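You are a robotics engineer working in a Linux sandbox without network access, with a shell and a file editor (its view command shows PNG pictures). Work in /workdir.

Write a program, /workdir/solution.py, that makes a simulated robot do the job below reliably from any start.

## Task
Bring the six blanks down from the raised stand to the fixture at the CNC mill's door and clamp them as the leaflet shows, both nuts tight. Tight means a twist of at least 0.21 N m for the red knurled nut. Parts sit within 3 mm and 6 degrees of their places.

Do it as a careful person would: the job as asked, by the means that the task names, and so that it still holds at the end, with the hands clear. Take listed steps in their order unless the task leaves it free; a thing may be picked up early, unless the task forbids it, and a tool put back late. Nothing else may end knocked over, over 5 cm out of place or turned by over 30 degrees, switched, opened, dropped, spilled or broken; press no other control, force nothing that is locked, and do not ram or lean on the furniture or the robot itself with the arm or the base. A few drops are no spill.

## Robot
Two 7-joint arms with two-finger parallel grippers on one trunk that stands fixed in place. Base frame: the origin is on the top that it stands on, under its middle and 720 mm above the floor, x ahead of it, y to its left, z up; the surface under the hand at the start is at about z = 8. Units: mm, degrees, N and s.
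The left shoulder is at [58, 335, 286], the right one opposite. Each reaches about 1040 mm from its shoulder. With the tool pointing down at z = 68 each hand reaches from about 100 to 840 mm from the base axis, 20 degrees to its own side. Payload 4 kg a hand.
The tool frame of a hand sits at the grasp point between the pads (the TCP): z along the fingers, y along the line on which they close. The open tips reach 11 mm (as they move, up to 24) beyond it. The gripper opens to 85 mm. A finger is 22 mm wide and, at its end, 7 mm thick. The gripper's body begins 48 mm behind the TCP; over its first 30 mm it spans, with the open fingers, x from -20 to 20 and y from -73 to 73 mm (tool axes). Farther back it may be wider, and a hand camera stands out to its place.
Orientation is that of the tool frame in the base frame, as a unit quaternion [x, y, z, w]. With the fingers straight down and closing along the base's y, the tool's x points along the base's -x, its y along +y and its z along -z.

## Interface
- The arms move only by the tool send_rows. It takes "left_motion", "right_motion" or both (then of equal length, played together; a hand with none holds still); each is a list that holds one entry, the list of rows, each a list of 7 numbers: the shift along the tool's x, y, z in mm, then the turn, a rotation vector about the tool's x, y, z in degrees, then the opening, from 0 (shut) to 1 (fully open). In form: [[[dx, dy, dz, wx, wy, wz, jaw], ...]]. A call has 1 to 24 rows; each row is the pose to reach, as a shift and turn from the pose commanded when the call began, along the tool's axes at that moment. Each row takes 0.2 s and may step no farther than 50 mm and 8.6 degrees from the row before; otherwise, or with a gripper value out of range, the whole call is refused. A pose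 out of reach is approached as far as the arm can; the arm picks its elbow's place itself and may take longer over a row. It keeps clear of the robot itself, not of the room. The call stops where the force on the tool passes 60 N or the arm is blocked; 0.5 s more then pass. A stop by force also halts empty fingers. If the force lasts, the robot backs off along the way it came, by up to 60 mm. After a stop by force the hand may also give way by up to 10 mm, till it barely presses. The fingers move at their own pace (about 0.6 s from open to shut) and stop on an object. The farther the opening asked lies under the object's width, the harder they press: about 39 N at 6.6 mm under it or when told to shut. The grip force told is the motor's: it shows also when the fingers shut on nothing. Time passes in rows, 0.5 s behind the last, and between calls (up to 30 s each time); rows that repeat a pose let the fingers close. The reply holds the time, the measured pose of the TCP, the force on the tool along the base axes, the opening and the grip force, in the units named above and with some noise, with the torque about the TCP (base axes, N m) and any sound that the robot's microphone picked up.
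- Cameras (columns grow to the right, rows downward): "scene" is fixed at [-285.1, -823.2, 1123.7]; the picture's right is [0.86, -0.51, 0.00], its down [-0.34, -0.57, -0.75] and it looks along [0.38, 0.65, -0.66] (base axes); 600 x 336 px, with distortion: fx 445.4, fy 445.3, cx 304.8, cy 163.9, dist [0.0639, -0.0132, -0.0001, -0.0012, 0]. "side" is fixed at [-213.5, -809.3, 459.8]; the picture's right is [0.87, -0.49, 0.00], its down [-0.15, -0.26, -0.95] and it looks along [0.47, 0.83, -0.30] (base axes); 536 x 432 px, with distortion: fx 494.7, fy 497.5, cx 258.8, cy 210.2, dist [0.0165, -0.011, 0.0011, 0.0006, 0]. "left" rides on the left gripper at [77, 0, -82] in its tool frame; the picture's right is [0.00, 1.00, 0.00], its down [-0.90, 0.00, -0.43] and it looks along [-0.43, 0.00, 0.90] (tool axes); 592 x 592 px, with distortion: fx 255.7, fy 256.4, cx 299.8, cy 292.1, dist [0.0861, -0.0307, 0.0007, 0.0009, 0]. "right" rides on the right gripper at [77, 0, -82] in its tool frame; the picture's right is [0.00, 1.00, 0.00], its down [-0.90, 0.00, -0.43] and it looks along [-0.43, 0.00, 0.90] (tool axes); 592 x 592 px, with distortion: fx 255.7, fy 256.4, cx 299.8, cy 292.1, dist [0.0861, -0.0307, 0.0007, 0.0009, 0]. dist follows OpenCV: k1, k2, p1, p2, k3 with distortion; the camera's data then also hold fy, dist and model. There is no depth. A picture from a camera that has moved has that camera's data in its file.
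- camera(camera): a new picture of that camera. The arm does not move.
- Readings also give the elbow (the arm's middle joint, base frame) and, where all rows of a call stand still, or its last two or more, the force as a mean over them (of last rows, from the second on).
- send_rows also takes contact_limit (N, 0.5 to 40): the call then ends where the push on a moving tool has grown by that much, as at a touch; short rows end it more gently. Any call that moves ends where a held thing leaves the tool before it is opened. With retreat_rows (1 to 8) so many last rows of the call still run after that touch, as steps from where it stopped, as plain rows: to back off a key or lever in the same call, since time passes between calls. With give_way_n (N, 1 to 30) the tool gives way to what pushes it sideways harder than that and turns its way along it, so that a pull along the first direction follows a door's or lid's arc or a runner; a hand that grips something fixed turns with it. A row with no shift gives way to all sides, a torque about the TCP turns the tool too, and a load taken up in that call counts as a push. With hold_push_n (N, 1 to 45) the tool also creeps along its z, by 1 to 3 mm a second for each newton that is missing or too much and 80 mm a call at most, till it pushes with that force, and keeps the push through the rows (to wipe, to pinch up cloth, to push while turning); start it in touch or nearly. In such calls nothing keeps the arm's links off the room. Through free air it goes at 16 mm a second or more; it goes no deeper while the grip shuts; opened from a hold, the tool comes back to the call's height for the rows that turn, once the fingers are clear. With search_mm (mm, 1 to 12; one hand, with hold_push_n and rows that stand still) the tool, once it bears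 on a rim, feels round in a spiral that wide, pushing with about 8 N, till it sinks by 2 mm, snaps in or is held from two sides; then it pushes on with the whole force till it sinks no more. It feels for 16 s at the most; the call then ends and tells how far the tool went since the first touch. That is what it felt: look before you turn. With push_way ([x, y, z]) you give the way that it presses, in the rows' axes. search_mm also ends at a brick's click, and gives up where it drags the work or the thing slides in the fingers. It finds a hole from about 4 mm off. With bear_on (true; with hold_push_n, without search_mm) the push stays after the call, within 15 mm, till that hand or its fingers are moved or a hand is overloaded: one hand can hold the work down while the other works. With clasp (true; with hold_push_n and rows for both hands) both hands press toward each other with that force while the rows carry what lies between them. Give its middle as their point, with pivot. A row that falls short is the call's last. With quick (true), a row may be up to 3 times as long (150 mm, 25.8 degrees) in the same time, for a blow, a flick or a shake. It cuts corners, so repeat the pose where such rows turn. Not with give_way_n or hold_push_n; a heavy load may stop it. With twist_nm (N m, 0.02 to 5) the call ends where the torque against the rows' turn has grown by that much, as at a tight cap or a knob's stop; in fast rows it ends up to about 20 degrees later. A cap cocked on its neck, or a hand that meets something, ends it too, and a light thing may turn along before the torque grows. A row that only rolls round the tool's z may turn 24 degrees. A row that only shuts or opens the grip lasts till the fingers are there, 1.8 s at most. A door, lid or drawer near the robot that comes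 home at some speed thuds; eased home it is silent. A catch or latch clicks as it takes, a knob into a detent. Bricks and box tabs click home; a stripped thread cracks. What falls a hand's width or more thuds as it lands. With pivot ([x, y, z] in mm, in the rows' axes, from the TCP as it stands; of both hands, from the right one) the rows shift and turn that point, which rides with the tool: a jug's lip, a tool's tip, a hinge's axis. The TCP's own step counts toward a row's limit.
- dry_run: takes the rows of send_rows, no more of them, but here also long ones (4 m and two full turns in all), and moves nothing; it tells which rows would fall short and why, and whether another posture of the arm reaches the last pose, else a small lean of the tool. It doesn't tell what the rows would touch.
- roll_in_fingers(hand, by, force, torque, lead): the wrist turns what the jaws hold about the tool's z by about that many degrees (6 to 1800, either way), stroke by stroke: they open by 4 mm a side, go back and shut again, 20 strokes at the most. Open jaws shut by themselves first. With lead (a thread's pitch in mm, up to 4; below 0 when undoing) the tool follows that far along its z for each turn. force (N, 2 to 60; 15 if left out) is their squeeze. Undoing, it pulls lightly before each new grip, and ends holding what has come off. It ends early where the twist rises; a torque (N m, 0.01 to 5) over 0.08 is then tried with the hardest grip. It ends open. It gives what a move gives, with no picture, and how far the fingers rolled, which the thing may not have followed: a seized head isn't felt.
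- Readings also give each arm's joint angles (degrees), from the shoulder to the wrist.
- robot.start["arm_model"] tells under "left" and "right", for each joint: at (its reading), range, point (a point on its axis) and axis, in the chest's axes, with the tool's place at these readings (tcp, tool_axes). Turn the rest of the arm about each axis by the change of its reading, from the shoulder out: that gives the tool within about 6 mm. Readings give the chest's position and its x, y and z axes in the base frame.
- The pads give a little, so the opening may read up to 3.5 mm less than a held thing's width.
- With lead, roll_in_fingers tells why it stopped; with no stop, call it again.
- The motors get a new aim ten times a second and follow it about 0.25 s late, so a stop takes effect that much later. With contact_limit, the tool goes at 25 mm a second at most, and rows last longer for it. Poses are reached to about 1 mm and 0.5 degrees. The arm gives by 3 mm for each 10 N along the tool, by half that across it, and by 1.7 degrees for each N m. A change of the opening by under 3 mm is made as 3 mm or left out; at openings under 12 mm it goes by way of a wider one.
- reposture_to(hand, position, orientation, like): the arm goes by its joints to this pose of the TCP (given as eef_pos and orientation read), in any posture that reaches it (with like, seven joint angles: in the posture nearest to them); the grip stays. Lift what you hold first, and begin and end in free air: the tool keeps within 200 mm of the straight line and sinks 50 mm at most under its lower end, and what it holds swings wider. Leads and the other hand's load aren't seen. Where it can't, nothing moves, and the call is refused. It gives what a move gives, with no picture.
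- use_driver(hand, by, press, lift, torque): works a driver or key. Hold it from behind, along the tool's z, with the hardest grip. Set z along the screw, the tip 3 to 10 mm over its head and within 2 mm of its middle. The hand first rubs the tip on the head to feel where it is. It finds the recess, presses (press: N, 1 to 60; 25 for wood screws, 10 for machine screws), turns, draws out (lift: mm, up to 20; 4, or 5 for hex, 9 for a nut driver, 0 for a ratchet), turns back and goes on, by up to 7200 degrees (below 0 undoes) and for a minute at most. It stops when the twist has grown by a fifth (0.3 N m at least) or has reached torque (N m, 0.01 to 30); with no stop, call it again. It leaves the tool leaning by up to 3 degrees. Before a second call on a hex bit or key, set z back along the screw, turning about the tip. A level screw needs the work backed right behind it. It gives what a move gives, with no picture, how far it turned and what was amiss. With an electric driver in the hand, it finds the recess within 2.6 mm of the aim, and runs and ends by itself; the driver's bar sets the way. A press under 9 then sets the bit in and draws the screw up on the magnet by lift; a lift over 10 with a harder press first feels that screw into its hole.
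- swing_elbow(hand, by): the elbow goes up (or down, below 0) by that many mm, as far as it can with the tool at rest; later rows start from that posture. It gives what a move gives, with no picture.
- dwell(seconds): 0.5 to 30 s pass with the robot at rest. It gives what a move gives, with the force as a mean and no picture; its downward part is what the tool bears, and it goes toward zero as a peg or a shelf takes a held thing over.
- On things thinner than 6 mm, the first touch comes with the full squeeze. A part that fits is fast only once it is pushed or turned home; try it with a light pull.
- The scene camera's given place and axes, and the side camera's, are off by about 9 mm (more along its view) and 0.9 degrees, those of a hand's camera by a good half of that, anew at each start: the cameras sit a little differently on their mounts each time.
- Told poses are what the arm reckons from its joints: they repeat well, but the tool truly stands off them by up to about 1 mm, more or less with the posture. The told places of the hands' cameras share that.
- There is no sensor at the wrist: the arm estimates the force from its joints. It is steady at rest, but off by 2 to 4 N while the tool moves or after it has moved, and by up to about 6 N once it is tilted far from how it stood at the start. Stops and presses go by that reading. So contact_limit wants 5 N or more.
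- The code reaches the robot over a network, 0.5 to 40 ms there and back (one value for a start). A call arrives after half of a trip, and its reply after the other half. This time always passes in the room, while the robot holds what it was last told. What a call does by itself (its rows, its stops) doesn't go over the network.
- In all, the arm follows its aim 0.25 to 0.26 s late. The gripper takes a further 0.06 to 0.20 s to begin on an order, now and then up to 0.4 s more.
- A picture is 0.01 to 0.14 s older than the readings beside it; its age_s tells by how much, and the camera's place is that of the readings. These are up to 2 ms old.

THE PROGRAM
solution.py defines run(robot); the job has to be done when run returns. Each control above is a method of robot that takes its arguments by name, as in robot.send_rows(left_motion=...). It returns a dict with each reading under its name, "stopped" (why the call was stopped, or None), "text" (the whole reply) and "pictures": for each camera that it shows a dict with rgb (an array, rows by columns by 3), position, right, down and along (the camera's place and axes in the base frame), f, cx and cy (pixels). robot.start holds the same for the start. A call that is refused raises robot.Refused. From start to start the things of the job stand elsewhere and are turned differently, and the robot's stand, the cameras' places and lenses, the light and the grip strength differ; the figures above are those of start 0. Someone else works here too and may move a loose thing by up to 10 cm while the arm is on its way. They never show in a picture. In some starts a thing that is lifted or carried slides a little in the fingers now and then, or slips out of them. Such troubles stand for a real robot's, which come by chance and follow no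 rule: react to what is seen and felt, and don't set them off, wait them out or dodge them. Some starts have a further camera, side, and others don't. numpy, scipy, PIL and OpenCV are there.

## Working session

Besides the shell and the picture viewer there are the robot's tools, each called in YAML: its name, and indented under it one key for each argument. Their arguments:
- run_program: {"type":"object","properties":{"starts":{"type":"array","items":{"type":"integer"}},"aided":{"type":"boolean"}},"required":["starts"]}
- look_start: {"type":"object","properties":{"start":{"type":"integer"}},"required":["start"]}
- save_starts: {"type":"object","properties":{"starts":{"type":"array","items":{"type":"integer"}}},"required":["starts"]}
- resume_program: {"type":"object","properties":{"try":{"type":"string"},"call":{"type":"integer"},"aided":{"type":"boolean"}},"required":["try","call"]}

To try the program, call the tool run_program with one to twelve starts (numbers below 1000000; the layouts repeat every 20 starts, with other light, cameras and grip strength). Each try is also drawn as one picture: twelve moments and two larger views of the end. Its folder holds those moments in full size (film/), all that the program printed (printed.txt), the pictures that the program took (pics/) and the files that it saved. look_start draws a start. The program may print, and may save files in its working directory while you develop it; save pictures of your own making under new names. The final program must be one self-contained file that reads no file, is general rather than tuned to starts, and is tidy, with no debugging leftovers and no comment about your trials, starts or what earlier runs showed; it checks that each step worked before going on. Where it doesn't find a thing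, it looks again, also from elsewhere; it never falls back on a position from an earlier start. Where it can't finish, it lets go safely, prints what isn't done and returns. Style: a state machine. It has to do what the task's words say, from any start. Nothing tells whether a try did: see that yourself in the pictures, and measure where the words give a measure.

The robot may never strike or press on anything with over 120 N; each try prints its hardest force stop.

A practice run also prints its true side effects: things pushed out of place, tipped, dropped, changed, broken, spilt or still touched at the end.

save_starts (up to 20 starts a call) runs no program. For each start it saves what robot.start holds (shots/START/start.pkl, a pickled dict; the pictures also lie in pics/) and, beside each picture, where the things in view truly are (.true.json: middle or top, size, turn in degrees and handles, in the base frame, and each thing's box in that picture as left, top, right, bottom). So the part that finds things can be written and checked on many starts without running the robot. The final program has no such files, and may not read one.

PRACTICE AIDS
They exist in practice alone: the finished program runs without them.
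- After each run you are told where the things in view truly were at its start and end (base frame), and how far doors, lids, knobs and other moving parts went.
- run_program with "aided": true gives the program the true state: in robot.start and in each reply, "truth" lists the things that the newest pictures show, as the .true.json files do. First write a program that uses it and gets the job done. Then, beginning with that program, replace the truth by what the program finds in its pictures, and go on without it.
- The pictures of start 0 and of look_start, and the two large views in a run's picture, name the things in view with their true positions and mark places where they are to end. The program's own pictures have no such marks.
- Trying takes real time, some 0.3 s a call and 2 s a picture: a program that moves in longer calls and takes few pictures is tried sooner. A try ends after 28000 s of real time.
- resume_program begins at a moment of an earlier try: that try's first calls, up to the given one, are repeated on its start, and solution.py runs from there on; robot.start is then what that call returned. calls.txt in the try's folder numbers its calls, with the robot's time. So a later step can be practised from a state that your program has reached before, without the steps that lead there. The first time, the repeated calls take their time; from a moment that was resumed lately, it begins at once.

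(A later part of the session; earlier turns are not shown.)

```bash
cd /workdir && ls && wc -l src/*.py && cat dev/build.sh && ls runs | tail -20
```

```text
dev
pics
runs
shots
solution.py
src
src_009
src_010
start0
v
  190 src/a_head.py
  402 src/b_vision.py
  257 src/c_space.py
  108 src/d_arm.py
  540 src/e_job.py
 1497 total
#!/bin/bash
# build.sh [dev|final] [extra]
cd /workdir; cat src/[a-y]_*.py > dev/sol.py
[ "$1" = dev ] && cat dev/sol.py dev/shim.py $2 > solution.py
[ "$1" = final ] && cp dev/sol.py solution.py
true
010_start27
010_start28
010_start29
010_start30
010_start31
010_start32
010_start33
011_start23
012_start22
012_start29
012_start31
012_start35
013_start34
013_start36
013_start37
013_start38
013_start39
013_start40
013_start44
013_start47
```

```bash
cd /workdir && cat src/a_head.py src/b_vision.py
```

```text
"""Loads the mill's fixture as its leaflet shows: three steel blanks, three brass blanks, two bell
clamps, two knurled nuts, in that order, and tightens the nuts.

Everything is found with the hand cameras, which are first calibrated on the fixture's pockets.
A hand pose is (x, y, z, yaw, lean): the pinch point between the fingertips, the heading, and how
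far the wrist leans toward that heading. The fingers always close along a level line.
Units: mm, degrees, N, N m.
"""
import itertools
from contextlib import suppress
from dataclasses import dataclass
from enum import Enum, auto
from functools import cache, cached_property

import cv2
import numpy as np
from scipy.ndimage import gaussian_filter, map_coordinates, maximum_filter, uniform_filter
from scipy.optimize import least_squares
from scipy.sparse.csgraph import dijkstra
from scipy.spatial.distance import cdist
from scipy.spatial.transform import Rotation

# ---------------------------------------------------------------------------------------------
# Shapes of the parts, the fixture and the robot
# ---------------------------------------------------------------------------------------------


class Setback(Exception):
    """A step did not work out."""


@dataclass(frozen=True)
class Kind:
    """A turned part. Heights run along its axis from its grip station."""
    name: str
    colour: str
    drums: tuple      # (radius, lower height, upper height), from the foot up
    bore: float       # radius of the hole through it
    width: float      # across the grip station
    rests: tuple      # tilts of its axis at which it may come to lie; flat on its side is the first

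    @property
    def lying_tilt(self):
        return self.rests[0]

    @property
    def opening(self):
        return self.width + 18

    @property
    def let_go(self):
        return self.width + 5

    @property
    def foot(self):
        return self.drums[0][1]

    @property
    def head(self):
        return self.drums[-1][2]

    def rest_height(self, tilt):
        """Height of the grip station over a surface that the part touches at this tilt."""
        sin, cos = np.sin(np.radians(tilt)), np.cos(np.radians(tilt))
        return np.max([r * abs(sin) - h * cos for r, *ends in self.drums for h in ends], axis=0)


SPIGOT = 12.0         # how deep a blank sits in a pocket or in the stand
BLANK_DRUMS = ((12, -34, -22), (20, -22, -16), (13, -16, 12))
STEEL = Kind("steel blank", "metal", BLANK_DRUMS, 0, 26, (104, 16, 34, 70, 90, 140, 180))
BRASS = Kind("brass blank", "metal", BLANK_DRUMS, 0, 26, STEEL.rests)
CLAMP = Kind("bell clamp", "black", ((21.5, -35, -29), (12, -23, 5)), 4.5, 24, (106, 20, 50, 85, 180))
NUT = Kind("knurled nut", "red", ((9.5, -15, -9), (15, -9, 5)), 4.1, 29.5, (90, 20, 47, 150, 180))

# The fixture's frame: origin on the bench under the plate's middle, x toward the mill.
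PLATE_TOP = 67.0
STUD_TOP = 123.0
PITCH = 1.25
THREAD_LENGTH = 7.3   # from the thread's start down to the nut's seat
RIM_RADIUS = 13.3
STUDS = {STEEL: np.array([0.0, 66.0]), BRASS: np.array([0.0, -66.0])}
AROUND_STUD = np.array([[-18.0, -31.2], [36.0, 0.0], [-18.0, 31.2]])
POCKETS = np.array([stud + offset for stud in STUDS.values() for offset in AROUND_STUD])

PINCH = 16.0          # the pinch point lies this far beyond the TCP
FULL_OPENING = 85.0
UP = np.array([0.0, 0.0, 1.0])


def unit(v):
    return v / np.maximum(np.linalg.norm(v, axis=-1, keepdims=True), 1e-9)


def wrap(angle):
    return (angle + 180.0) % 360.0 - 180.0


def grid(*ranges):
    return np.array(list(itertools.product(*ranges)), float)


def direction(heading, tilt):
    """Unit vectors tilted from straight up toward a heading."""
    heading, tilt = np.broadcast_arrays(np.radians(heading), np.radians(tilt))
    return np.stack([np.sin(tilt) * np.cos(heading), np.sin(tilt) * np.sin(heading), np.cos(tilt)], -1)


def heading_of(v):
    return np.degrees(np.arctan2(v[..., 1], v[..., 0]))


def tilt_of(v):
    return np.degrees(np.arccos(np.clip(v[..., 2], -1, 1)))


def slope(v, yaw):
    """How far a direction tilts from straight up toward a yaw."""
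    return np.degrees(np.arctan2(direction(yaw, 90.0) @ v, v[2]))


def attitude(yaw, lean):
    """Tool axes (as columns) for a yaw and a lean. The camera is on the side away from the yaw."""
    yaw, lean = np.broadcast_arrays(yaw, lean)
    y, z = direction(yaw + 90.0, 90.0), -direction(yaw, lean)
    return np.stack([np.cross(y, z), y, z], -1)


@dataclass
class Frame:
    origin: np.ndarray
    axes: np.ndarray

    @staticmethod
    def level(x, y, z, yaw):
        return Frame(np.array([x, y, z], float), Rotation.from_euler("z", yaw, degrees=True).as_matrix())

    @staticmethod
    def of_tool(pose):
        axes = attitude(*pose[3:])
        return Frame(pose[:3] - PINCH * axes[:, 2], axes)

    def out(self, points):
        return np.asarray(points) @ self.axes.T + self.origin

    def into(self, points):
        return (np.asarray(points) - self.origin) @ self.axes


@dataclass(eq=False)
class Part:
    kind: Kind
    centre: np.ndarray    # its grip station
    axis: np.ndarray
    match: float = 0.0    # the share of its outline along which the pictures show an edge

    def station(self, height):
        return self.centre + np.multiply.outer(height, self.axis)

    @property
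    def middle(self):
        return self.station((self.kind.foot + self.kind.head) / 2)

    @property
    def is_upright(self):
        return tilt_of(self.axis) < 7

    @property
    def grip_angle(self):
        """For a part given in the tool frame: the lean of the hand at which it stands upright."""
        return np.degrees(np.arctan2(self.axis[0], -self.axis[2]))

    def distance(self, point):
        return np.linalg.norm(self.centre - point)

    def is_apart(self, other):
        return np.linalg.norm(self.middle - other.middle) > 22

    def seen_from(self, frame):
        return Part(self.kind, frame.into(self.centre), self.axis @ frame.axes, self.match)


def finger_joints(opening):
    """(y, z) in the tool frame of one finger's tip, its two knuckles and its crank's end."""
    y = opening / 2 + 7.8
    swing = np.arcsin((y - 12.7) / 57.15)
    z = -77 + 57.15 * np.cos(swing)
    crank = (30.6 + 31.8 * np.sin(swing + 0.97), -83.4 + 31.8 * np.cos(swing + 0.97))
    return np.array([(opening / 2, z + 45), (y, z), (y + 17.9, z - 6.5), crank])




# ---------------------------------------------------------------------------------------------
# Vision
# ---------------------------------------------------------------------------------------------


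def yellowness(rgb):
    return (rgb[..., :2].min(-1) - rgb[..., 2]) / (rgb.max(-1) + 4)


class View:
    """One hand-camera picture. `mount` is that camera's error on its mount (shift, turn)."""

    def __init__(self, picture, tool, opening, mount):
        self.rgb = np.asarray(picture["rgb"], np.float32)
        axes = np.column_stack([picture["right"], picture["down"], picture["along"]])
        self.told = Frame(np.array(picture["position"], float), Rotation.from_matrix(axes).as_matrix())
        self.focal = np.array([picture["f"], picture.get("fy", picture["f"])])
        self.centre = np.array([picture["cx"], picture["cy"]])
        self.dist = np.array(picture.get("dist", np.zeros(5)), float)
        self.size = np.array(self.rgb.shape[1::-1])
        self.tool, self.opening = tool, opening
        self.tone = cv2.GaussianBlur(16 * np.sqrt(self.rgb + 8), (0, 0), 0.7)
        self.remount(mount)

    def remount(self, mount):
        turn = Rotation.from_rotvec(mount[3:], degrees=True).as_matrix()
        self.eye = Frame(self.told.out(mount[:3]), self.told.axes @ turn)

    def project(self, points):
        local = self.eye.into(points)
        x, y = np.moveaxis(local[..., :2] / np.maximum(local[..., 2:], 1.0), -1, 0)
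        k1, k2, p1, p2, k3 = self.dist
        x, y = np.clip(x, -3, 3), np.clip(y, -3, 3)
        r2 = np.minimum(x * x + y * y, 3.0)
        gain = 1 + r2 * (k1 + r2 * (k2 + r2 * k3))
        bent = np.stack([x * gain + 2 * p1 * x * y + p2 * (r2 + 2 * x * x),
                         y * gain + p1 * (r2 + 2 * y * y) + 2 * p2 * x * y], -1)
        return bent * self.focal + self.centre

    def at(self, image, pixels):
        """Nearest-pixel values; the picture's border stands for all that lies outside it."""
        column, row = np.moveaxis(np.clip(np.rint(pixels), 0, self.size - 1).astype(int), -1, 0)
        return image[row, column]

    @cached_property
    def open_area(self):
        """True where the picture shows the room and not the hand's own gripper."""
        area = np.zeros(self.rgb.shape[:2], np.uint8)
        area[3:-3, 3:-3] = 1
        tip, inner, outer, crank = finger_joints(self.opening)
        links = [(12, [tip + (-1, 1), tip + (9, 1), inner + (14, 8), inner + (-9, 0)]),
                 (20, [inner + (-6, 6), inner + (8, 6), (22, -77), (5, -77)]),
                 (14, [inner + (0, 12), outer + (8, 6), crank + (9, 0), (25, -77)]),
                 (22, [(0, -47), (20, -47), (40, -77), (0, -77)])]
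        for side, (half, outline) in itertools.product((-1, 1), links):
            corners = [(x, side * y, z) for x in (-half, half) for y, z in outline]
            hull = cv2.convexHull(np.rint(self.project(self.tool.out(corners))).astype(np.int32))
            cv2.fillConvexPoly(area, hull, 0)
        return area.astype(bool)

    @cached_property
    def grain(self):
        """Each pixel's edge direction as a doubled angle (complex), near 1 long on a clear edge."""
        rise = (cv2.Sobel(self.tone, cv2.CV_32F, 1, 0) + 1j * cv2.Sobel(self.tone, cv2.CV_32F, 0, 1)) / 8
        power = (np.abs(rise) ** 2).mean(-1)
        floor = 1.0 + 4 * np.median(power)
        return gaussian_filter((rise ** 2).mean(-1) / (power + floor), 0.8).astype(np.complex64)

    def agreement(self, pixels, normals):
        """Near 1 where a clear edge runs across the normal, near -1 where it runs along it."""
        return (self.at(self.grain, pixels) * (normals @ (1, -1j)) ** 2).real

    @cached_property
    def busy(self):
        """True where edges of several directions lie near, as they do on every part."""
        return uniform_filter(np.abs(self.grain), 41) - np.abs(uniform_filter(self.grain, 41)) > 0.02

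    @cached_property
    def colours(self):
        """How far each pixel has each named colour, from 0 to 1."""
        smooth = cv2.GaussianBlur(self.rgb, (0, 0), 0.8)
        r, g, b = np.moveaxis(smooth + 4, -1, 0)
        top = np.maximum(np.maximum(r, g), b)
        lightness = g / np.median(g[self.open_area])
        red = np.clip(((r - g) / top - 1.5 * np.abs(g - b) / top - 0.08) * 8, 0, 1)
        blue = np.clip(((b - g) / top - 0.12) * 12, 0, 1)
        yellow = np.clip((yellowness(smooth) - 0.14) * 10, 0, 1)
        return {"red": red, "blue": blue,
                "black": np.clip((0.8 - lightness) * 5, 0, 1) * np.maximum(1 - red - blue - yellow, 0),
                "metal": np.clip((lightness - 0.35) * 6, 0, 1) * np.maximum(1 - red - blue, 0)}

    def from_above(self, image, corner, size, height):
        """The image as a 1 mm map of a level plane: rows along y, columns along x."""
        y, x = np.mgrid[:size[1], :size[0]]
        pixels = self.project(np.stack([x + corner[0], y + corner[1], np.full(x.shape, height)], -1))
        flat = cv2.remap(image, pixels.astype(np.float32), None, cv2.INTER_LINEAR,
                         borderMode=cv2.BORDER_REPLICATE)
        return flat, self.at(self.open_area, pixels)

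    def nearest_edges(self, pixels, normals, reach, rising=False):
        """Offset along each normal to the best edge within reach, and that edge's weight."""
        steps = np.arange(-reach - 1.0, reach + 1.01, 0.5)
        spots = pixels[:, None] + steps[:, None] * normals[:, None]
        profile = np.stack([map_coordinates(self.tone[..., c], [spots[..., 1], spots[..., 0]],
                                            order=1, mode="nearest") for c in range(3)], -1)
        slope = profile[:, 2:] - profile[:, :-2]
        strength = slope.mean(-1) if rising else np.sqrt((slope ** 2).mean(-1))
        before, here, after = strength[:, :-2], strength[:, 1:-1], strength[:, 2:]
        steps = steps[2:-2]
        merit = np.where((here >= before) & (here > after), here, 0) * np.exp(-(steps / reach) ** 2)
        best = np.arange(len(pixels)), merit.argmax(1)
        bend = np.minimum(before[best] - 2 * here[best] + after[best], -1e-6)
        offset = steps[best[1]] + np.clip(0.25 * (before[best] - after[best]) / bend, -0.3, 0.3)
        found = np.maximum(merit[best], 0)
        return offset, found ** 2 / (found ** 2 + 9)


def pocket_centres(fixture):
    return fixture.out(np.column_stack([POCKETS, np.full(len(POCKETS), PLATE_TOP)]))


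def spot_fixture(view):
    """Rough (x, y, z, yaw) of the fixture from the pattern of its pockets, or None."""
    corner = view.eye.origin[:2] - 550
    flat, seen = view.from_above(view.tone.mean(-1), corner, (1100, 1100), PLATE_TOP)
    flat = cv2.GaussianBlur(flat, (0, 0), 1.0)
    slopes = [cv2.Sobel(flat, cv2.CV_32F, 1, 0) / 8, cv2.Sobel(flat, cv2.CV_32F, 0, 1) / 8]
    scale = seen / (np.hypot(*slopes) + 1.5)
    y, x = np.mgrid[-18:19, -18:19]
    radius = np.maximum(np.hypot(x, y), 1)
    ring = np.exp(-0.5 * ((radius - RIM_RADIUS) / 0.9) ** 2)
    roundness = sum(cv2.filter2D(slope * scale, -1, ring * outward / radius / ring.sum())
                    for slope, outward in zip(slopes, (x, y)))
    rows, columns = np.nonzero((roundness == maximum_filter(roundness, 21)) & (roundness > 0.25))
    strongest = np.argsort(-roundness[rows, columns])[:16]
    peaks = (columns + corner[0] + 1j * (rows + corner[1]))[strongest]
    pattern = POCKETS @ (1, 1j)
    best, most = None, 4.0
    for a, b in itertools.permutations(peaks, 2):
        for i, j in itertools.combinations(pattern, 2):
            factor = (b - a) / (j - i)
            if 0.85 < abs(factor) < 1.18:
                misses = np.abs((a + factor * (pattern - i))[:, None] - peaks).min(1)
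                matched = np.maximum(1 - (misses / 7) ** 2, 0).sum()
                if matched > most:
                    best, most = (a - factor * i, factor), matched
    if best is None:
        return None
    middle, factor = best
    top = view.eye.origin + (np.array([middle.real, middle.imag, PLATE_TOP]) - view.eye.origin) / abs(factor)
    return np.array([*(top - PLATE_TOP * UP), np.degrees(np.angle(factor))])


def measure_rim(view, centre):
    """The pixel at which the middle of the pocket near `centre` shows, or None."""
    outward = direction(np.arange(0, 360, 7.5), 90.0)
    centre, radius = centre.copy(), RIM_RADIUS
    for reach in (4, 3, 2, 2):
        rim = centre + radius * outward
        pixels = view.project(rim)
        normals = unit(view.project(rim + 0.1 * np.cross(outward, UP)) - pixels) @ [[0, -1], [1, 0]]
        offset, weight = view.nearest_edges(pixels, normals, reach, rising=True)
        weight *= view.at(view.open_area, pixels)
        effect = np.column_stack([((view.project(rim + step) - pixels) * normals).sum(1)
                                  for step in ((1, 0, 0), (0, 1, 0), outward)])
        change, miss = robust_solve(effect, offset, weight, np.zeros(3), np.array([5, 5, 0.5]))
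        centre[:2] += change[:2]
        radius += change[2]
    if np.mean((weight > 0.3) & (np.abs(miss) < 0.7)) < 0.65 or abs(radius - RIM_RADIUS) > 1.2:
        return None
    return view.project(centre)


def robust_solve(effect, offset, weight, drift, spread):
    """The step that explains the edge offsets, heeding outliers little. `drift` is how far the
    unknowns already are from their prior, and `spread` how far they may be."""
    trust = weight
    for tolerance in (2.0, 1.0, 0.7, 0.7, 0.7):
        normal = effect.T @ (effect * trust[:, None]) + np.diag(spread ** -2.0)
        change = np.linalg.solve(normal, effect.T @ (trust * offset) - drift / spread ** 2)
        miss = offset - effect @ change
        trust = weight / (1 + (miss / tolerance) ** 2)
    return change, miss


def calibrate_camera(views):
    """Solves for a camera's mount error and the fixture's frame together, and remounts the views."""
    def misses(unknown):
        centres = pocket_centres(Frame.level(*unknown[6:]))
        for view in views:
            view.remount(unknown[:6])
        rows = [view.project(centres[number]) - pixel for view, number, pixel in sightings]
        return np.concatenate(rows + [unknown[:6] / (8, 8, 20, 0.8, 0.8, 0.8), unknown[8:9] / 0.5])

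    guesses = [spot_fixture(view) for view in views]
    for _ in range(2):
        sightings = [(view, number, measure_rim(view, centre))
                     for view, guess in zip(views, guesses) if guess is not None
                     for number, centre in enumerate(pocket_centres(Frame.level(*guess)))]
        sightings = [sighting for sighting in sightings if sighting[2] is not None]
        if len(sightings) < 6:
            raise Setback("too few of the fixture's pockets show")
        guess = guesses[views.index(sightings[-1][0])]
        solution = least_squares(misses, np.concatenate([np.zeros(6), guess]), loss="soft_l1").x
        miss = np.abs(misses(solution)[:-7]).mean()
        guesses = [solution[6:]] * len(views)
    if miss > 0.6 or len({view for view, *_ in sightings}) < 3:
        raise Setback("the pictures of the fixture do not agree")
    return solution[:6], Frame.level(*solution[6:])


def spot_stand(views, fixture):
    """The box, in the fixture's frame, that the blue stand fills."""
    corner = fixture.origin[:2] - 600
    maps = [view.from_above(view.colours["blue"], corner, (1200, 1200), STAND_TOP) for view in views]
    blue = sum(flat * seen for flat, seen in maps) / (sum(seen * 1.0 for _, seen in maps) + 0.5)
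    count, labels = cv2.connectedComponents((blue > 0.65).astype(np.uint8))
    areas = np.bincount(labels.ravel())[1:]
    if count < 2 or areas.max() < 4000:
        raise Setback("the stand is not in sight")
    rows, columns = np.nonzero(labels == 1 + areas.argmax())
    top = fixture.into(np.column_stack([columns + corner[0], rows + corner[1], 0 * rows]))
    return (*top.min(0)[:2], 0), (*top.max(0)[:2], STAND_TOP)


def outline(kind, centres, axes, eye, count):
    """Points and tangents along the edges of parts at the given poses, and which of them the part
    itself leaves in sight of the eye. Arrays are (poses, points, ...)."""
    centres, axes = centres[:, None], axes[:, None]
    eye_height = ((eye - centres) * axes).sum(-1)
    aside = eye - centres - eye_height[..., None] * axes
    eye_range = np.maximum(np.linalg.norm(aside, axis=-1), 1e-6)
    basis = np.concatenate([unit(aside), np.cross(axes, unit(aside)), axes], 1)

    circles = [(r, h) for r, *ends in kind.drums for h in ends]
    circles += [(kind.bore, h) for h in (kind.foot, kind.head) if kind.bore]
    radii, heights, angles, straight = [], [], [], []
    for r, h in circles:
        if not any(wider > r > kind.bore and h in ends for wider, *ends in kind.drums):
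            for angle in np.linspace(0, 2 * np.pi, max(8, int(count * r / 15)), endpoint=False):
                radii.append(r), heights.append(h), straight.append(False)
                angles.append(np.full_like(eye_range, angle))
    for (r, low, high), side in itertools.product(kind.drums, (-1, 1)):
        for h in np.linspace(low, high, int((high - low) * count / 120) + 2)[1:-1]:
            radii.append(r), heights.append(h), straight.append(True)
            angles.append(side * np.arccos(np.minimum(r / eye_range, 1)))
    radii, straight, angles = np.array(radii), np.array(straight), np.concatenate(angles, 1)
    x, y, z = radii * np.cos(angles), radii * np.sin(angles), np.broadcast_to(heights, angles.shape)

    visible = ~straight | (eye_range > radii + 0.2 * np.abs(eye_height))
    dx, dy, dz = eye_range - x, -y, eye_height - z + 1e-6
    closest = -(x * dx + y * dy) / (dx * dx + dy * dy + 1e-9)
    for r, low, high in kind.drums:
        first, last = np.sort([(low + 0.05 - z) / dz, (high - 0.05 - z) / dz], axis=0)
        along = np.clip(closest, np.maximum(first, 0), last)
        visible &= (last <= 0) | (np.hypot(x + along * dx, y + along * dy) > r - 0.05)
    tangents = np.where(straight[:, None], UP, np.stack([-np.sin(angles), np.cos(angles), 0 * x], -1))
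    return centres + np.stack([x, y, z], -1) @ basis, tangents @ basis, visible


def traced(view, kind, centres, axes, count):
    """The outline in the picture: points, pixels, pixel normals, visibility."""
    points, tangents, visible = outline(kind, centres, axes, view.eye.origin, count)
    pixels = view.project(points)
    normals = unit(view.project(points + 0.1 * tangents) - pixels) @ [[0, -1], [1, 0]]
    return points, pixels, normals, visible


def fit(view, guess, spread):
    """Moves a part's outline onto the picture's edges. `spread` is how far off the guess may be:
    along x, y and z, and in tilt. The outline may also swell a little, as chamfers blur it."""
    part = Part(guess.kind, guess.centre, guess.axis)
    hinge = direction(heading_of(part.axis) + 90.0, 90.0)
    hinges = np.array([hinge, np.cross(part.axis, hinge)])
    spread, drift = np.array([*spread, spread[-1], 0.4]), np.zeros(6)
    for reach in (5, 3, 2, 2):
        *trace, visible = traced(view, part.kind, part.centre[None], part.axis[None], 48)
        seen = visible & view.at(view.open_area, trace[1])
        if seen.sum() < 0.3 * visible.sum():
            return Part(guess.kind, guess.centre, guess.axis)
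        points, pixels, normals = (values[seen] for values in trace)
        levers = points - part.centre
        steps = [*np.eye(3), *np.cross(np.radians(hinges)[:, None], levers),
                 unit(levers - np.outer(levers @ part.axis, part.axis))]
        effect = np.column_stack([((view.project(points + step) - pixels) * normals).sum(1)
                                  for step in steps])
        offset, weight = view.nearest_edges(pixels, normals, reach)
        change, miss = robust_solve(effect, offset, weight, drift, spread)
        drift[:5] += change[:5]
        part.centre = guess.centre + drift[:3]
        part.axis = Rotation.from_rotvec(change[3:5] @ hinges, degrees=True).apply(part.axis)
        part.match = np.mean((weight > 0.15) & (np.abs(miss) < 1) & (view.agreement(pixels, normals) > 0.1))
    return part


def silhouette(view, part):
    """True at the pixels that a part covers."""
    mask = np.zeros(view.rgb.shape[:2], np.uint8)
    turn = Rotation.align_vectors(part.axis, UP)[0]
    ring = turn.apply(direction(np.arange(0, 360, 20), 90.0))
    for r, *ends in part.kind.drums:
        pixels = view.project((part.station(np.array(ends))[:, None] + (r - 1.5) * ring).reshape(-1, 3))
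        cv2.fillConvexPoly(mask, cv2.convexHull(np.rint(pixels).astype(np.int32)), 1)
    return (mask > 0) & view.open_area


def metal_of(pixels):
    """Steel or brass, judged by the pixels that glare has not washed out."""
    shaded = pixels[:, 2] <= max(166, np.percentile(pixels[:, 2], 10))
    return BRASS if np.median(yellowness(pixels[shaded])) > 0.2 else STEEL


def edge_scores(view, pixels, normals, visible):
    """How well each outline runs along the picture's edges, up to 1."""
    seen = visible & view.at(view.open_area, pixels)
    return (view.agreement(pixels, normals) * seen).sum(-1) / np.maximum(seen.sum(-1), 0.7 * visible.sum(-1))


def propose(view, kind, spots, axes):
    """The likeliest poses of such parts, given the spots they may rest on and their possible axes."""
    middle = (kind.foot + kind.head) / 2
    offsets = np.outer(kind.rest_height(tilt_of(axes)), UP) - middle * axes * (1, 1, 0)
    pixels = view.project(spots + (offsets + middle * axes).mean(0))
    tinted = uniform_filter(view.colours[kind.colour], 9) > 0.25
    likely = view.at(view.open_area & view.busy & tinted, pixels)
    spots, pixels = spots[likely], pixels[likely]
    tiles = np.unique(spots // 24, axis=0, return_inverse=True)[1].ravel()
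    guesses = []
    for tile in range(len(set(tiles))):
        members = np.flatnonzero(tiles == tile)
        _, drawn, normals, visible = traced(view, kind, spots[members].mean(0) + offsets, axes, 20)
        score = edge_scores(view, drawn + (pixels[members] - pixels[members].mean(0))[:, None, None], normals, visible)
        spot, pose = np.unravel_index(score.argmax(), score.shape)
        if score.max() > 0.35:
            guesses.append(Part(kind, spots[members[spot]] + offsets[pose], axes[pose], score[spot, pose]))
    return distinct(guesses, view)[:10]


def distinct(parts, view):
    """The best matched of the parts that claim the same room or the same piece of the picture."""
    def sight(part):
        return unit(part.middle - view.eye.origin)

    kept = []
    for part in sorted(parts, key=lambda part: -part.match):
        if all(part.is_apart(other) and np.linalg.norm(sight(part) - sight(other))
               * part.distance(view.eye.origin) > 16 for other in kept):
            kept.append(part)
    return kept


def find_parts(view, spots, seats, dropped):
    """The parts that stand on the spots or seats. Those of the dropped kinds may also lie there."""
    holes = spots[spots[:, 2] >= PLATE_TOP] - SPIGOT * UP
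    found = []
    for kind in (STEEL, CLAMP, NUT):
        hunts = [(seats if kind.bore else holes, UP[None], (5, 5, 0.1, 0.05), 0),
                 (spots, UP[None], (5, 5, 0.1, 0.05), 0 if kind.bore else 0.05)]
        if any(kind.drums == other.drums for other in dropped):
            axes = direction(np.arange(0, 360, 15)[:, None], np.array(kind.rests[:-1])).reshape(-1, 3)
            hunts += [(spots, axes, (5, 5, 3, 8), 0.06), (spots, -UP[None], (5, 5, 0.1, 0.05), 0.03)]
        for places, axes, spread, doubt in hunts:
            for guess in propose(view, kind, places, axes):
                part = fit(view, guess, spread)
                part.match -= doubt
                inside = silhouette(view, part)
                if part.match > 0.52 and inside.any() and view.colours[kind.colour][inside].mean() > 0.6:
                    part.kind = metal_of(view.rgb[inside]) if kind is STEEL else kind
                    found.append(part)
    return distinct(found, view)


def find_held(view, load):
    """Where the part sits in the fingers now, in the tool frame. It may have slid or swung."""
    shifts = np.arange(-12, 12.1, 1.5)
    changes = grid(shifts, [0], shifts, np.arange(-32, 33, 8))
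    centres = view.tool.out(load.centre + changes[:, :3])
    axes = Rotation.from_euler("y", changes[:, 3:], degrees=True).apply(load.axis) @ view.tool.axes.T
    scores = edge_scores(view, *traced(view, load.kind, centres, axes, 30)[1:])
    oddness = np.linalg.norm(changes / (1, 1, 1, 2), axis=1)
    kept, moved = (fit(view, Part(load.kind, centres[i], axes[i]), (1.5, 1.5, 1.5, 0.4)).seen_from(view.tool)
                   for i in (oddness.argmin(), (scores - oddness / 150).argmax()))
    best = moved if moved.match > kept.match + 0.08 else kept
    return best if best.match > 0.4 and best.distance(load.centre) > 2.2 else load


def is_there(views, expected):
    """Whether pictures from at least two sides show the part where it is expected."""
    weight, pull = np.zeros((3, 3)), np.zeros(3)
    for view in views:
        part = fit(view, expected, (3, 3, 1, 1))
        if part.match > 0.45 and tilt_of(part.axis) < 5:
            sight = unit(part.centre - view.eye.origin)
            across = np.eye(3) - np.outer(sight, sight)
            weight += across
            pull += across @ (part.centre - expected.centre)
    if np.linalg.eigvalsh(weight)[0] < 0.025:
        return False
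    off = np.linalg.solve(weight, pull)
    return np.hypot(*off[:2]) < 4 and -9 < off[2] < 0.7 * (THREAD_LENGTH if expected.kind is NUT else SPIGOT)
```

```bash
cd /workdir && cat src/c_space.py src/d_arm.py
```

```text
# ---------------------------------------------------------------------------------------------
# Room for the arms
# ---------------------------------------------------------------------------------------------

# Boxes (low corner, high corner) in the fixture's frame, which the mill and its slide share.
SURFACES = [((-2000, -2000, -50), (2000, 2000, 0)),           # bench
            ((-93, -138, 0), (182, 138, 8)),                  # base of the slide
            ((-85, -97, 0), (192, -77, 42)),                  # its runners
            ((-85, 77, 0), (192, 97, 42)),
            ((-67, -133.5, 0), (67, 133.5, PLATE_TOP))]       # fixture plate
MILL = [((199, -302, 0), (700, 515, 505)),                    # housing
        ((187, -195, 0), (250, 515, 32)),                     # door rail
        ((185, 145, 0), (250, 515, 435)),                     # open door
        ((148, 155, 190), (250, 180, 400)),                   # its handle
        ((188, -302, 110), (250, -170, 480)),                 # keypad
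        ((164, -268, 154), (250, -204, 218))]                 # emergency stop
MILL_SIDE = -302.0
EASEL_FOOT = 190.0        # the nearest that the leaflet's easel, beside the mill, comes
# Rods (end, end, radius) in the base frame: the robot's camera mast.
MAST = [((0, 0, 0), (0, 0, 52), 48), ((0, 0, 0), (0, 0, 110), 25),
        ((-105, 0, 108), (57, 0, 108), 32), ((-10, 0, 110), (-150, 0, 800), 20)]
STAND_TOP = 100.0
TALLEST_PART = 46.0
UPPER_ARM, FOREARM, HAND = 421.0, 315.0, 309.6
JOINT_RANGES = np.array([(-140, 140), (-60, 110), (22, 143), (-100, 100), (12, 112), (-173, 173)], float)
LEVERS = np.array([5, 6, 7, 4, 5.5, 2])   # about how far a degree of each joint moves the hand
TUCKED = (-20.0, 128.0, 0.0, 72.0)         # the middle joints with the hand hanging near the arm's own axis
ELBOW_STRAY = 30.0        # extra room for an elbow, which wanders while the hand moves straight
POSE_SCALE = np.array([1, 1, 1, 3, 4])    # makes the degrees of a pose comparable with its millimetres
YAWS = np.arange(0.0, 360.0, 5.0)


class Cell:
    """The things that stand fast round the fixture."""

    def __init__(self, fixture, shoulders):
        self.fixture = fixture
        self.surfaces = list(SURFACES)
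        self.rods = MAST + [(*fixture.out([(*stud, 0), (*stud, STUD_TOP)]), 4) for stud in STUDS.values()]
        for x, y, z in shoulders:
            self.rods += [((x, y, 0), (x, y, z), 48), ((x, y, z - 55), (x, y, z + 55), 60)]

    def ground(self, points):
        """Height of the surface under each point."""
        flat = self.fixture.into(points)[..., :2]
        return np.max([high[2] * ((flat > low[:2]) & (flat < high[:2])).all(-1)
                       for low, high in self.surfaces], axis=0)

    def spots(self, eye, middle, reach):
        """A fine grid of the places near `middle` on which a part would be in sight of the eye."""
        x, y = np.mgrid[-reach:reach:2.0, -reach:reach:2.0].reshape(2, -1)
        spots = np.column_stack([x + middle[0], y + middle[1], 0 * x])
        spots = spots[(spots[:, 0] > -60) & (self.fixture.into(spots)[:, 0] < 260)]
        spots[:, 2] = self.ground(spots)
        for level in (PLATE_TOP, STAND_TOP):
            tops = spots + 20 * UP
            passing = tops + (eye - tops) * ((level - tops[:, 2]) / (eye[2] - tops[:, 2]))[:, None]
            spots = spots[(tops[:, 2] > level) | (self.ground(passing) < level)]
        return spots

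    def easel(self, parts):
        """Boxes that hold the sloping leaflet, which can only stand behind the parts on the bench."""
        places = [self.fixture.into(part.middle) for part in parts]
        foot = max([EASEL_FOOT] + [x + 45 for x, y, _ in places if y < MILL_SIDE])
        return [((foot + 0.45 * z - nearer, -900, 0), (600, y, z + 70))
                for z in (0, 70, 140, 210) for y, nearer in ((MILL_SIDE, 0), (-450, 60))]

    def solids(self, parts, rods, cushion=0.0):
        """Everything a hand could meet. A cushion raises the surfaces, for parts not yet seen."""
        surfaces = np.array(self.surfaces, float) + [(0, 0, 0), (0, 0, cushion)]
        drums = [(*part.station(np.array(ends)), r) for part in parts for r, *ends in part.kind.drums]
        return Solids(self.fixture, np.concatenate([surfaces, MILL, self.easel(parts)]), self.rods + drums + rods)


class Solids:
    def __init__(self, frame, boxes, rods):
        self.frame, self.boxes = frame, boxes
        first, last, self.radii = (np.array(column, float) for column in zip(*rods))
        self.middles, self.axes = (first + last) / 2, unit(last - first)
        self.halves = np.linalg.norm(last - first, axis=1) / 2

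    def gap(self, points):
        """Each point's distance from the nearest solid; below zero inside one."""
        flat = points.reshape(-1, 3)
        along = flat @ self.axes.T - (self.middles * self.axes).sum(1)
        across = np.sqrt(np.maximum(cdist(flat, self.middles, "sqeuclidean") - along ** 2, 0))
        gap = self.outside(np.abs(along) - self.halves, across - self.radii).min(1)
        local = self.frame.into(flat)
        for low, high in self.boxes:
            gap = np.minimum(gap, self.outside(*np.maximum(low - local, local - high).T))
        return gap.reshape(points.shape[:-1])

    @staticmethod
    def outside(*excesses):
        return np.sqrt(sum(np.maximum(e, 0) ** 2 for e in excesses)) + np.minimum(np.max(excesses, 0), 0)


def hand_spheres(opening, load=None):
    """Spheres (x, y, z, radius) in the tool frame that wrap the hand and what it carries."""
    tip, inner, outer, crank = finger_joints(opening)
    quarter = [(x, *(tip + (3.5, -z)), 4.2) for x in (2.5, 7.5) for z in (3.8, 12, 22)]
    quarter += [(4, *(tip + (9, -31)), 9.5), (11, *inner, 11), (6, *outer, 13), (6, *crank, 15)]
    spheres = [(a * x, b * y, z, r) for x, y, z, r in quarter for a in (-1, 1) for b in (-1, 1)]
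    spheres += [(0, -16, -72, 26), (0, 16, -72, 26), (-42, 0, -103, 29), (83, 0, -94, 28),
                (55, 0, -120, 24), (62, -30, -152, 25), (62, 30, -152, 25)]
    spheres += [(0, 0, z, 47) for z in (-120, -155, -190, -225)] + [(0, 0, -265, 58), (0, 0, -HAND, 66)]
    if load:
        spheres += [(*load.station(h), r) for r, *ends in load.kind.drums for h in ends if h > load.kind.foot]
    return np.array(spheres, float)


def joints_for(shoulder, poses):
    """The joint angles of an arm that keeps its elbow straight up, so that its third joint rests."""
    axes = attitude(poses[..., 3], poses[..., 4])
    wrist = poses[..., :3] - (PINCH + HAND) * axes[..., 2] - shoulder
    span, swing = np.linalg.norm(wrist, axis=-1), heading_of(wrist)
    rise = np.arccos(np.clip((span ** 2 + UPPER_ARM ** 2 - FOREARM ** 2) / (2 * span * UPPER_ARM), 0, 1))
    upper = tilt_of(unit(wrist)) - np.degrees(rise)
    lower = tilt_of(unit(wrist - UPPER_ARM * direction(swing, upper)))
    forearm = np.stack([direction(swing, lower + 90), direction(swing + 90, 90), direction(swing, lower)], -2)
    hand = forearm @ axes
    twist, pitch, roll = heading_of(hand[..., 2]), tilt_of(hand[..., 2]), -heading_of(hand[..., 2, :])
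    return np.stack([swing, upper, lower - upper, twist, pitch, roll], -1)


def skeleton(shoulder, joints):
    """Elbow, wrist and tool axes at these joint angles."""
    swing, upper, bend, twist, pitch, roll = joints.T
    elbow = shoulder + UPPER_ARM * direction(swing, upper)
    forearm = Rotation.from_euler("ZY", np.stack([swing, upper + bend], -1), degrees=True)
    hand = Rotation.from_euler("ZYZ", np.stack([twist, pitch, roll + 180], -1), degrees=True)
    return elbow, elbow + forearm.apply(FOREARM * UP), (forearm * hand).as_matrix()


def arm_rods(shoulder, pose):
    """Rods that wrap a whole arm, for the other one to keep clear of."""
    elbow, wrist, axes = skeleton(shoulder, joints_for(shoulder, pose))
    flange, tips = wrist + np.outer((130, HAND + 25), axes[:, 2])
    return [(shoulder, elbow, 80), (elbow, wrist, 70), (wrist, flange, 70), (flange, tips, 105)]


def unwound(shoulder, poses):
    """The same poses with yaws counted from the wrist's stop, so that no way between two crosses it."""
    poses = np.array(poses, float)
    stop = joints_for(shoulder, poses)[..., 0]
    poses[..., 3] = stop + (poses[..., 3] - stop) % 360
    return poses


def in_steps(start, goal, shift, turn):
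    """The poses after the start, in steps of at most that shift and that turn."""
    count = max(np.linalg.norm((goal - start)[:3]) / shift, np.linalg.norm((goal - start)[3:]) / turn)
    return np.linspace(start, goal, int(count) + 2)[1:]


def raised(poses, by):
    return poses + np.multiply.outer(by, (0, 0, 1, 0, 0))


def turned(pose, clockwise):
    return pose - np.array([0, 0, 0, clockwise, 0])


def ranked(poses, costs):
    return poses[np.argsort(costs)[:np.isfinite(costs).sum()]]


def rings(shoulder, point, leans):
    """Hand poses at one point: for each lean, a ring of them over all YAWS."""
    return unwound(shoulder, [(*point, yaw, lean) for lean in leans for yaw in YAWS])


def turning_room(poses, costs):
    """For rings of poses: how far the hand can turn clockwise from each."""
    yaws, able = poses[:, 3].reshape(-1, len(YAWS)), np.isfinite(costs).reshape(-1, len(YAWS))
    room, free = np.zeros(yaws.shape), able.copy()
    for step in range(1, len(YAWS)):
        free &= np.roll(able, step, 1) & (np.roll(yaws, step, 1) < yaws)
        room[free] = YAWS[step]
    return room.ravel()


class Reach:
    """What one arm can do among given solids."""

    def __init__(self, shoulder, solids, opening, load=None):
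        self.shoulder, self.solids = shoulder, solids
        self.spheres = hand_spheres(opening, load)

    def gaps(self, joints):
        """For each posture, how far each sphere of hand and arm is from the solids."""
        elbow, wrist, axes = skeleton(self.shoulder, joints)
        hand = wrist[:, None] + np.einsum("nij,sj->nsi", axes, self.spheres[:, :3] + HAND * UP)
        links = [(end + share * (elbow - end), 62 + ELBOW_STRAY * share)
                 for end, shares in ((wrist, (0.2, 0.4, 0.6, 0.8, 1)), (self.shoulder, (0.45, 0.65, 0.85)))
                 for share in shares]
        points, radii = zip(*links)
        centres = np.concatenate([hand, np.stack(points, 1)], 1)
        return self.solids.gap(centres) - np.append(self.spheres[:, 3], radii)

    def strain(self, poses, lifts=(0,)):
        """How awkward each pose is, with the straight way up from it: infinite if it won't do."""
        column = joints_for(self.shoulder, np.stack([raised(poses, lift) for lift in lifts]))
        play = np.minimum(column - JOINT_RANGES[:, 0], (JOINT_RANGES[:, 1] - column) * (1, 1, 2, 1, 1, 1))
        wrist_radius = np.sin(np.radians(column[..., 1:3].cumsum(-1))) @ (UPPER_ARM, FOREARM)
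        play = np.minimum(play.min(-1), (wrist_radius - 70) / 3).min(0)
        strain = np.where(play > 0, np.exp(-np.abs(play) / 8), np.inf)
        for level in column:
            able = np.isfinite(strain)
            if able.any():
                gap = self.gaps(level[able]).min(1)
                strain[able] += np.where(gap > 0, np.exp(-np.abs(gap) / 8) * 2 / len(lifts), np.inf)
        return strain

    def stopovers(self, start, goal, dice):
        """Postures that a route may pass: over and beside its ends, with the arm tucked in, and near these."""
        near_ends = [(*end[:2] + aside, max(end[2] + 20, z), *end[3:])
                     for aside in ((70, 0), (-70, 0), (0, 70), (0, -70), (0, 0))
                     for z in (0, 205, 260) for end in (start, goal)]
        near_ends = joints_for(self.shoulder, np.array(near_ends))
        high = np.linspace(*near_ends[-2:], 5)
        tucked = np.array([(swing, *TUCKED, roll) for swing, *_, roll in high])
        planned = np.unique(np.concatenate([near_ends, high, tucked, (high + tucked) / 2]), axis=0)
        scattered = dice.choice(planned, 24) + dice.normal(0, 35 / LEVERS, (24, 6))
        return np.concatenate([planned, scattered]).clip(*JOINT_RANGES.T)

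    def route(self, start, goal, dice):
        """Postures that lead clear from start to goal, or None: a roadmap, checked as it is needed."""
        ends = joints_for(self.shoulder, np.array([start, goal]))
        nodes = np.concatenate([ends, self.stopovers(start, goal, dice)])
        end_gaps = np.minimum(self.gaps(ends) - 2, 4)

        def passable(joints):
            away = cdist(joints * LEVERS, ends * LEVERS)[..., None]
            return (self.gaps(joints) > np.minimum((end_gaps + 0.08 * away).min(1), 18)).all(1)

        @cache
        def blocked(a, b):
            way = np.linspace(nodes[a], nodes[b], int(lengths[a, b] / 10))
            return not (passable(way[2::5]).all() and passable(way).all())

        nodes = nodes[passable(nodes)]
        lengths = cdist(nodes * LEVERS, nodes * LEVERS) + 40
        while True:
            distances, onward = dijkstra(lengths, indices=1, return_predecessors=True)
            if np.isinf(distances[0]):
                return None
            path = [0]
            while path[-1] != 1:
                path.append(onward[path[-1]])
            cuts = [leg for leg in itertools.pairwise(path) if blocked(*leg)]
            if not cuts:
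                return nodes[path]
            for a, b in cuts:
                lengths[a, b] = lengths[b, a] = np.inf


# ---------------------------------------------------------------------------------------------
# An arm
# ---------------------------------------------------------------------------------------------

HOP = np.array([45, 30, 35, 45, 35, 130])    # the most that each joint turns in one call


class Arm:
    def __init__(self, robot, side):
        self.robot, self.side = robot, side
        chest = Frame(np.array(robot.start["chest position"]), np.array(robot.start["chest axes"]).T)
        model = robot.start["arm_model"][side]
        self.shoulder = chest.out([*model["point"][0][:2], model["point"][1][2]])
        sense = np.sign(model["axis"][0][2])    # the two arms are mirror images
        self.senses = np.array([sense, 1, 1, -sense, 1, -sense])
        self.mount = np.zeros(6)
        self.fixture = None    # as this arm's own camera and joints place it
        self.load = None       # the part in the fingers, in the tool frame
        self.read(robot.start)
        self.opening = min(self.width, FULL_OPENING)

    def read(self, reply):
        position, orientation, self.width = (
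            reply[f"{self.side}_{name}"] for name in ("eef_pos", "orientation", "width"))
        self.tool = Frame(np.array(position, float), Rotation.from_quat(orientation).as_matrix())

    @property
    def pose(self):
        yaw = heading_of(self.tool.axes[:, 1]) - 90
        return unwound(self.shoulder, [*self.tool.out(PINCH * UP), yaw, slope(-self.tool.axes[:, 2], yaw)])

    def grips(self, kind):
        return -4.5 < self.width - kind.width < 3

    def view(self, reply):
        return View(reply["pictures"][self.side], self.tool, self.width, self.mount)

    def look(self):
        return self.view(self.robot.camera(camera=self.side))

    def check_move(self, reply, aim, may_stop=False):
        self.read(reply)
        if self.load and not self.grips(self.load.kind):
            raise Setback(f"the {self.load.kind.name} slipped")
        marks = 50 * np.eye(3)
        miss = np.linalg.norm(aim.out(marks) - self.tool.out(marks), axis=1).max()
        if not may_stop and (reply["stopped"] or miss > 8):
            raise Setback(f"the {self.side} hand did not get to its aim")

    def take_posture(self, joints):
        _, wrist, axes = skeleton(self.shoulder, joints)
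        aim = Frame(wrist + HAND * axes[:, 2], axes)
        reply = self.robot.reposture_to(hand=self.side, position=aim.origin.tolist(),
                                        orientation=Rotation.from_matrix(axes).as_quat().tolist(),
                                        like=np.insert(joints * self.senses, 2, 0).tolist())
        self.check_move(reply, aim)

    def follow(self, route):
        """Long ways are gone by the joints, because on straight ones the elbow strays."""
        for here, there in itertools.pairwise(route):
            for joints in np.linspace(here, there, int(np.abs((there - here) / HOP).max()) + 2)[1:]:
                self.take_posture(joints)

    def level(self):
        """Brings the line of the fingers level again after a route was broken off."""
        if abs(self.tool.axes[2, 1]) > 0.07:
            self.take_posture(joints_for(self.shoulder, self.pose).clip(*JOINT_RANGES.T))

    def play(self, poses, opening=None, **limits):
        """Runs the poses as rows and returns why they were stopped, if they were."""
        openings = np.broadcast_to(self.opening if opening is None else opening, len(poses))
        for batch in np.array_split(np.arange(len(poses)), -(-len(poses) // 24)):
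            axes = attitude(poses[batch, 3], poses[batch, 4])
            shifts = self.tool.into(poses[batch, :3] - PINCH * axes[..., 2])
            turns = Rotation.from_matrix(self.tool.axes.T @ axes).as_rotvec(degrees=True)
            rows = np.column_stack([shifts, turns, openings[batch] / FULL_OPENING])
            reply = self.robot.send_rows(**{f"{self.side}_motion": [rows.tolist()]}, **limits)
            self.opening = openings[batch[-1]]
            self.check_move(reply, Frame.of_tool(poses[batch[-1]]), may_stop=bool(limits))
            if reply["stopped"]:
                break
        return reply["stopped"]

    def move(self, pose, shift=15, turn=7, **limits):
        steps = in_steps(self.pose, pose, shift, turn)
        return self.play(np.concatenate([steps, steps[-1:]]), **limits)

    def creep(self, pose, shift=4):
        """Goes slowly toward a pose till the hand meets something; returns the way left."""
        self.move(pose, shift, contact_limit=12)
        return np.linalg.norm(self.pose[:3] - pose[:3])

    def set_opening(self, opening):
        if abs(opening - self.opening) > 1:
            self.play(np.array([self.pose] * 2), opening)

    def shut_at(self, pose):
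        """Goes to a pose and shuts on a fixed thing. That may pull the hand a little aside, but
        the next rows still count from the pose that was asked."""
        poses = np.concatenate([in_steps(self.pose, pose, 10, 8), [pose] * 3])
        self.play(poses, [self.opening] * (len(poses) - 1) + [0])
        self.tool = Frame.of_tool(pose)

    def feel_for_hole(self):
        down = -UP @ self.tool.axes
        self.play(np.array([self.pose] * 2), hold_push_n=10, search_mm=5, push_way=down.tolist())
```

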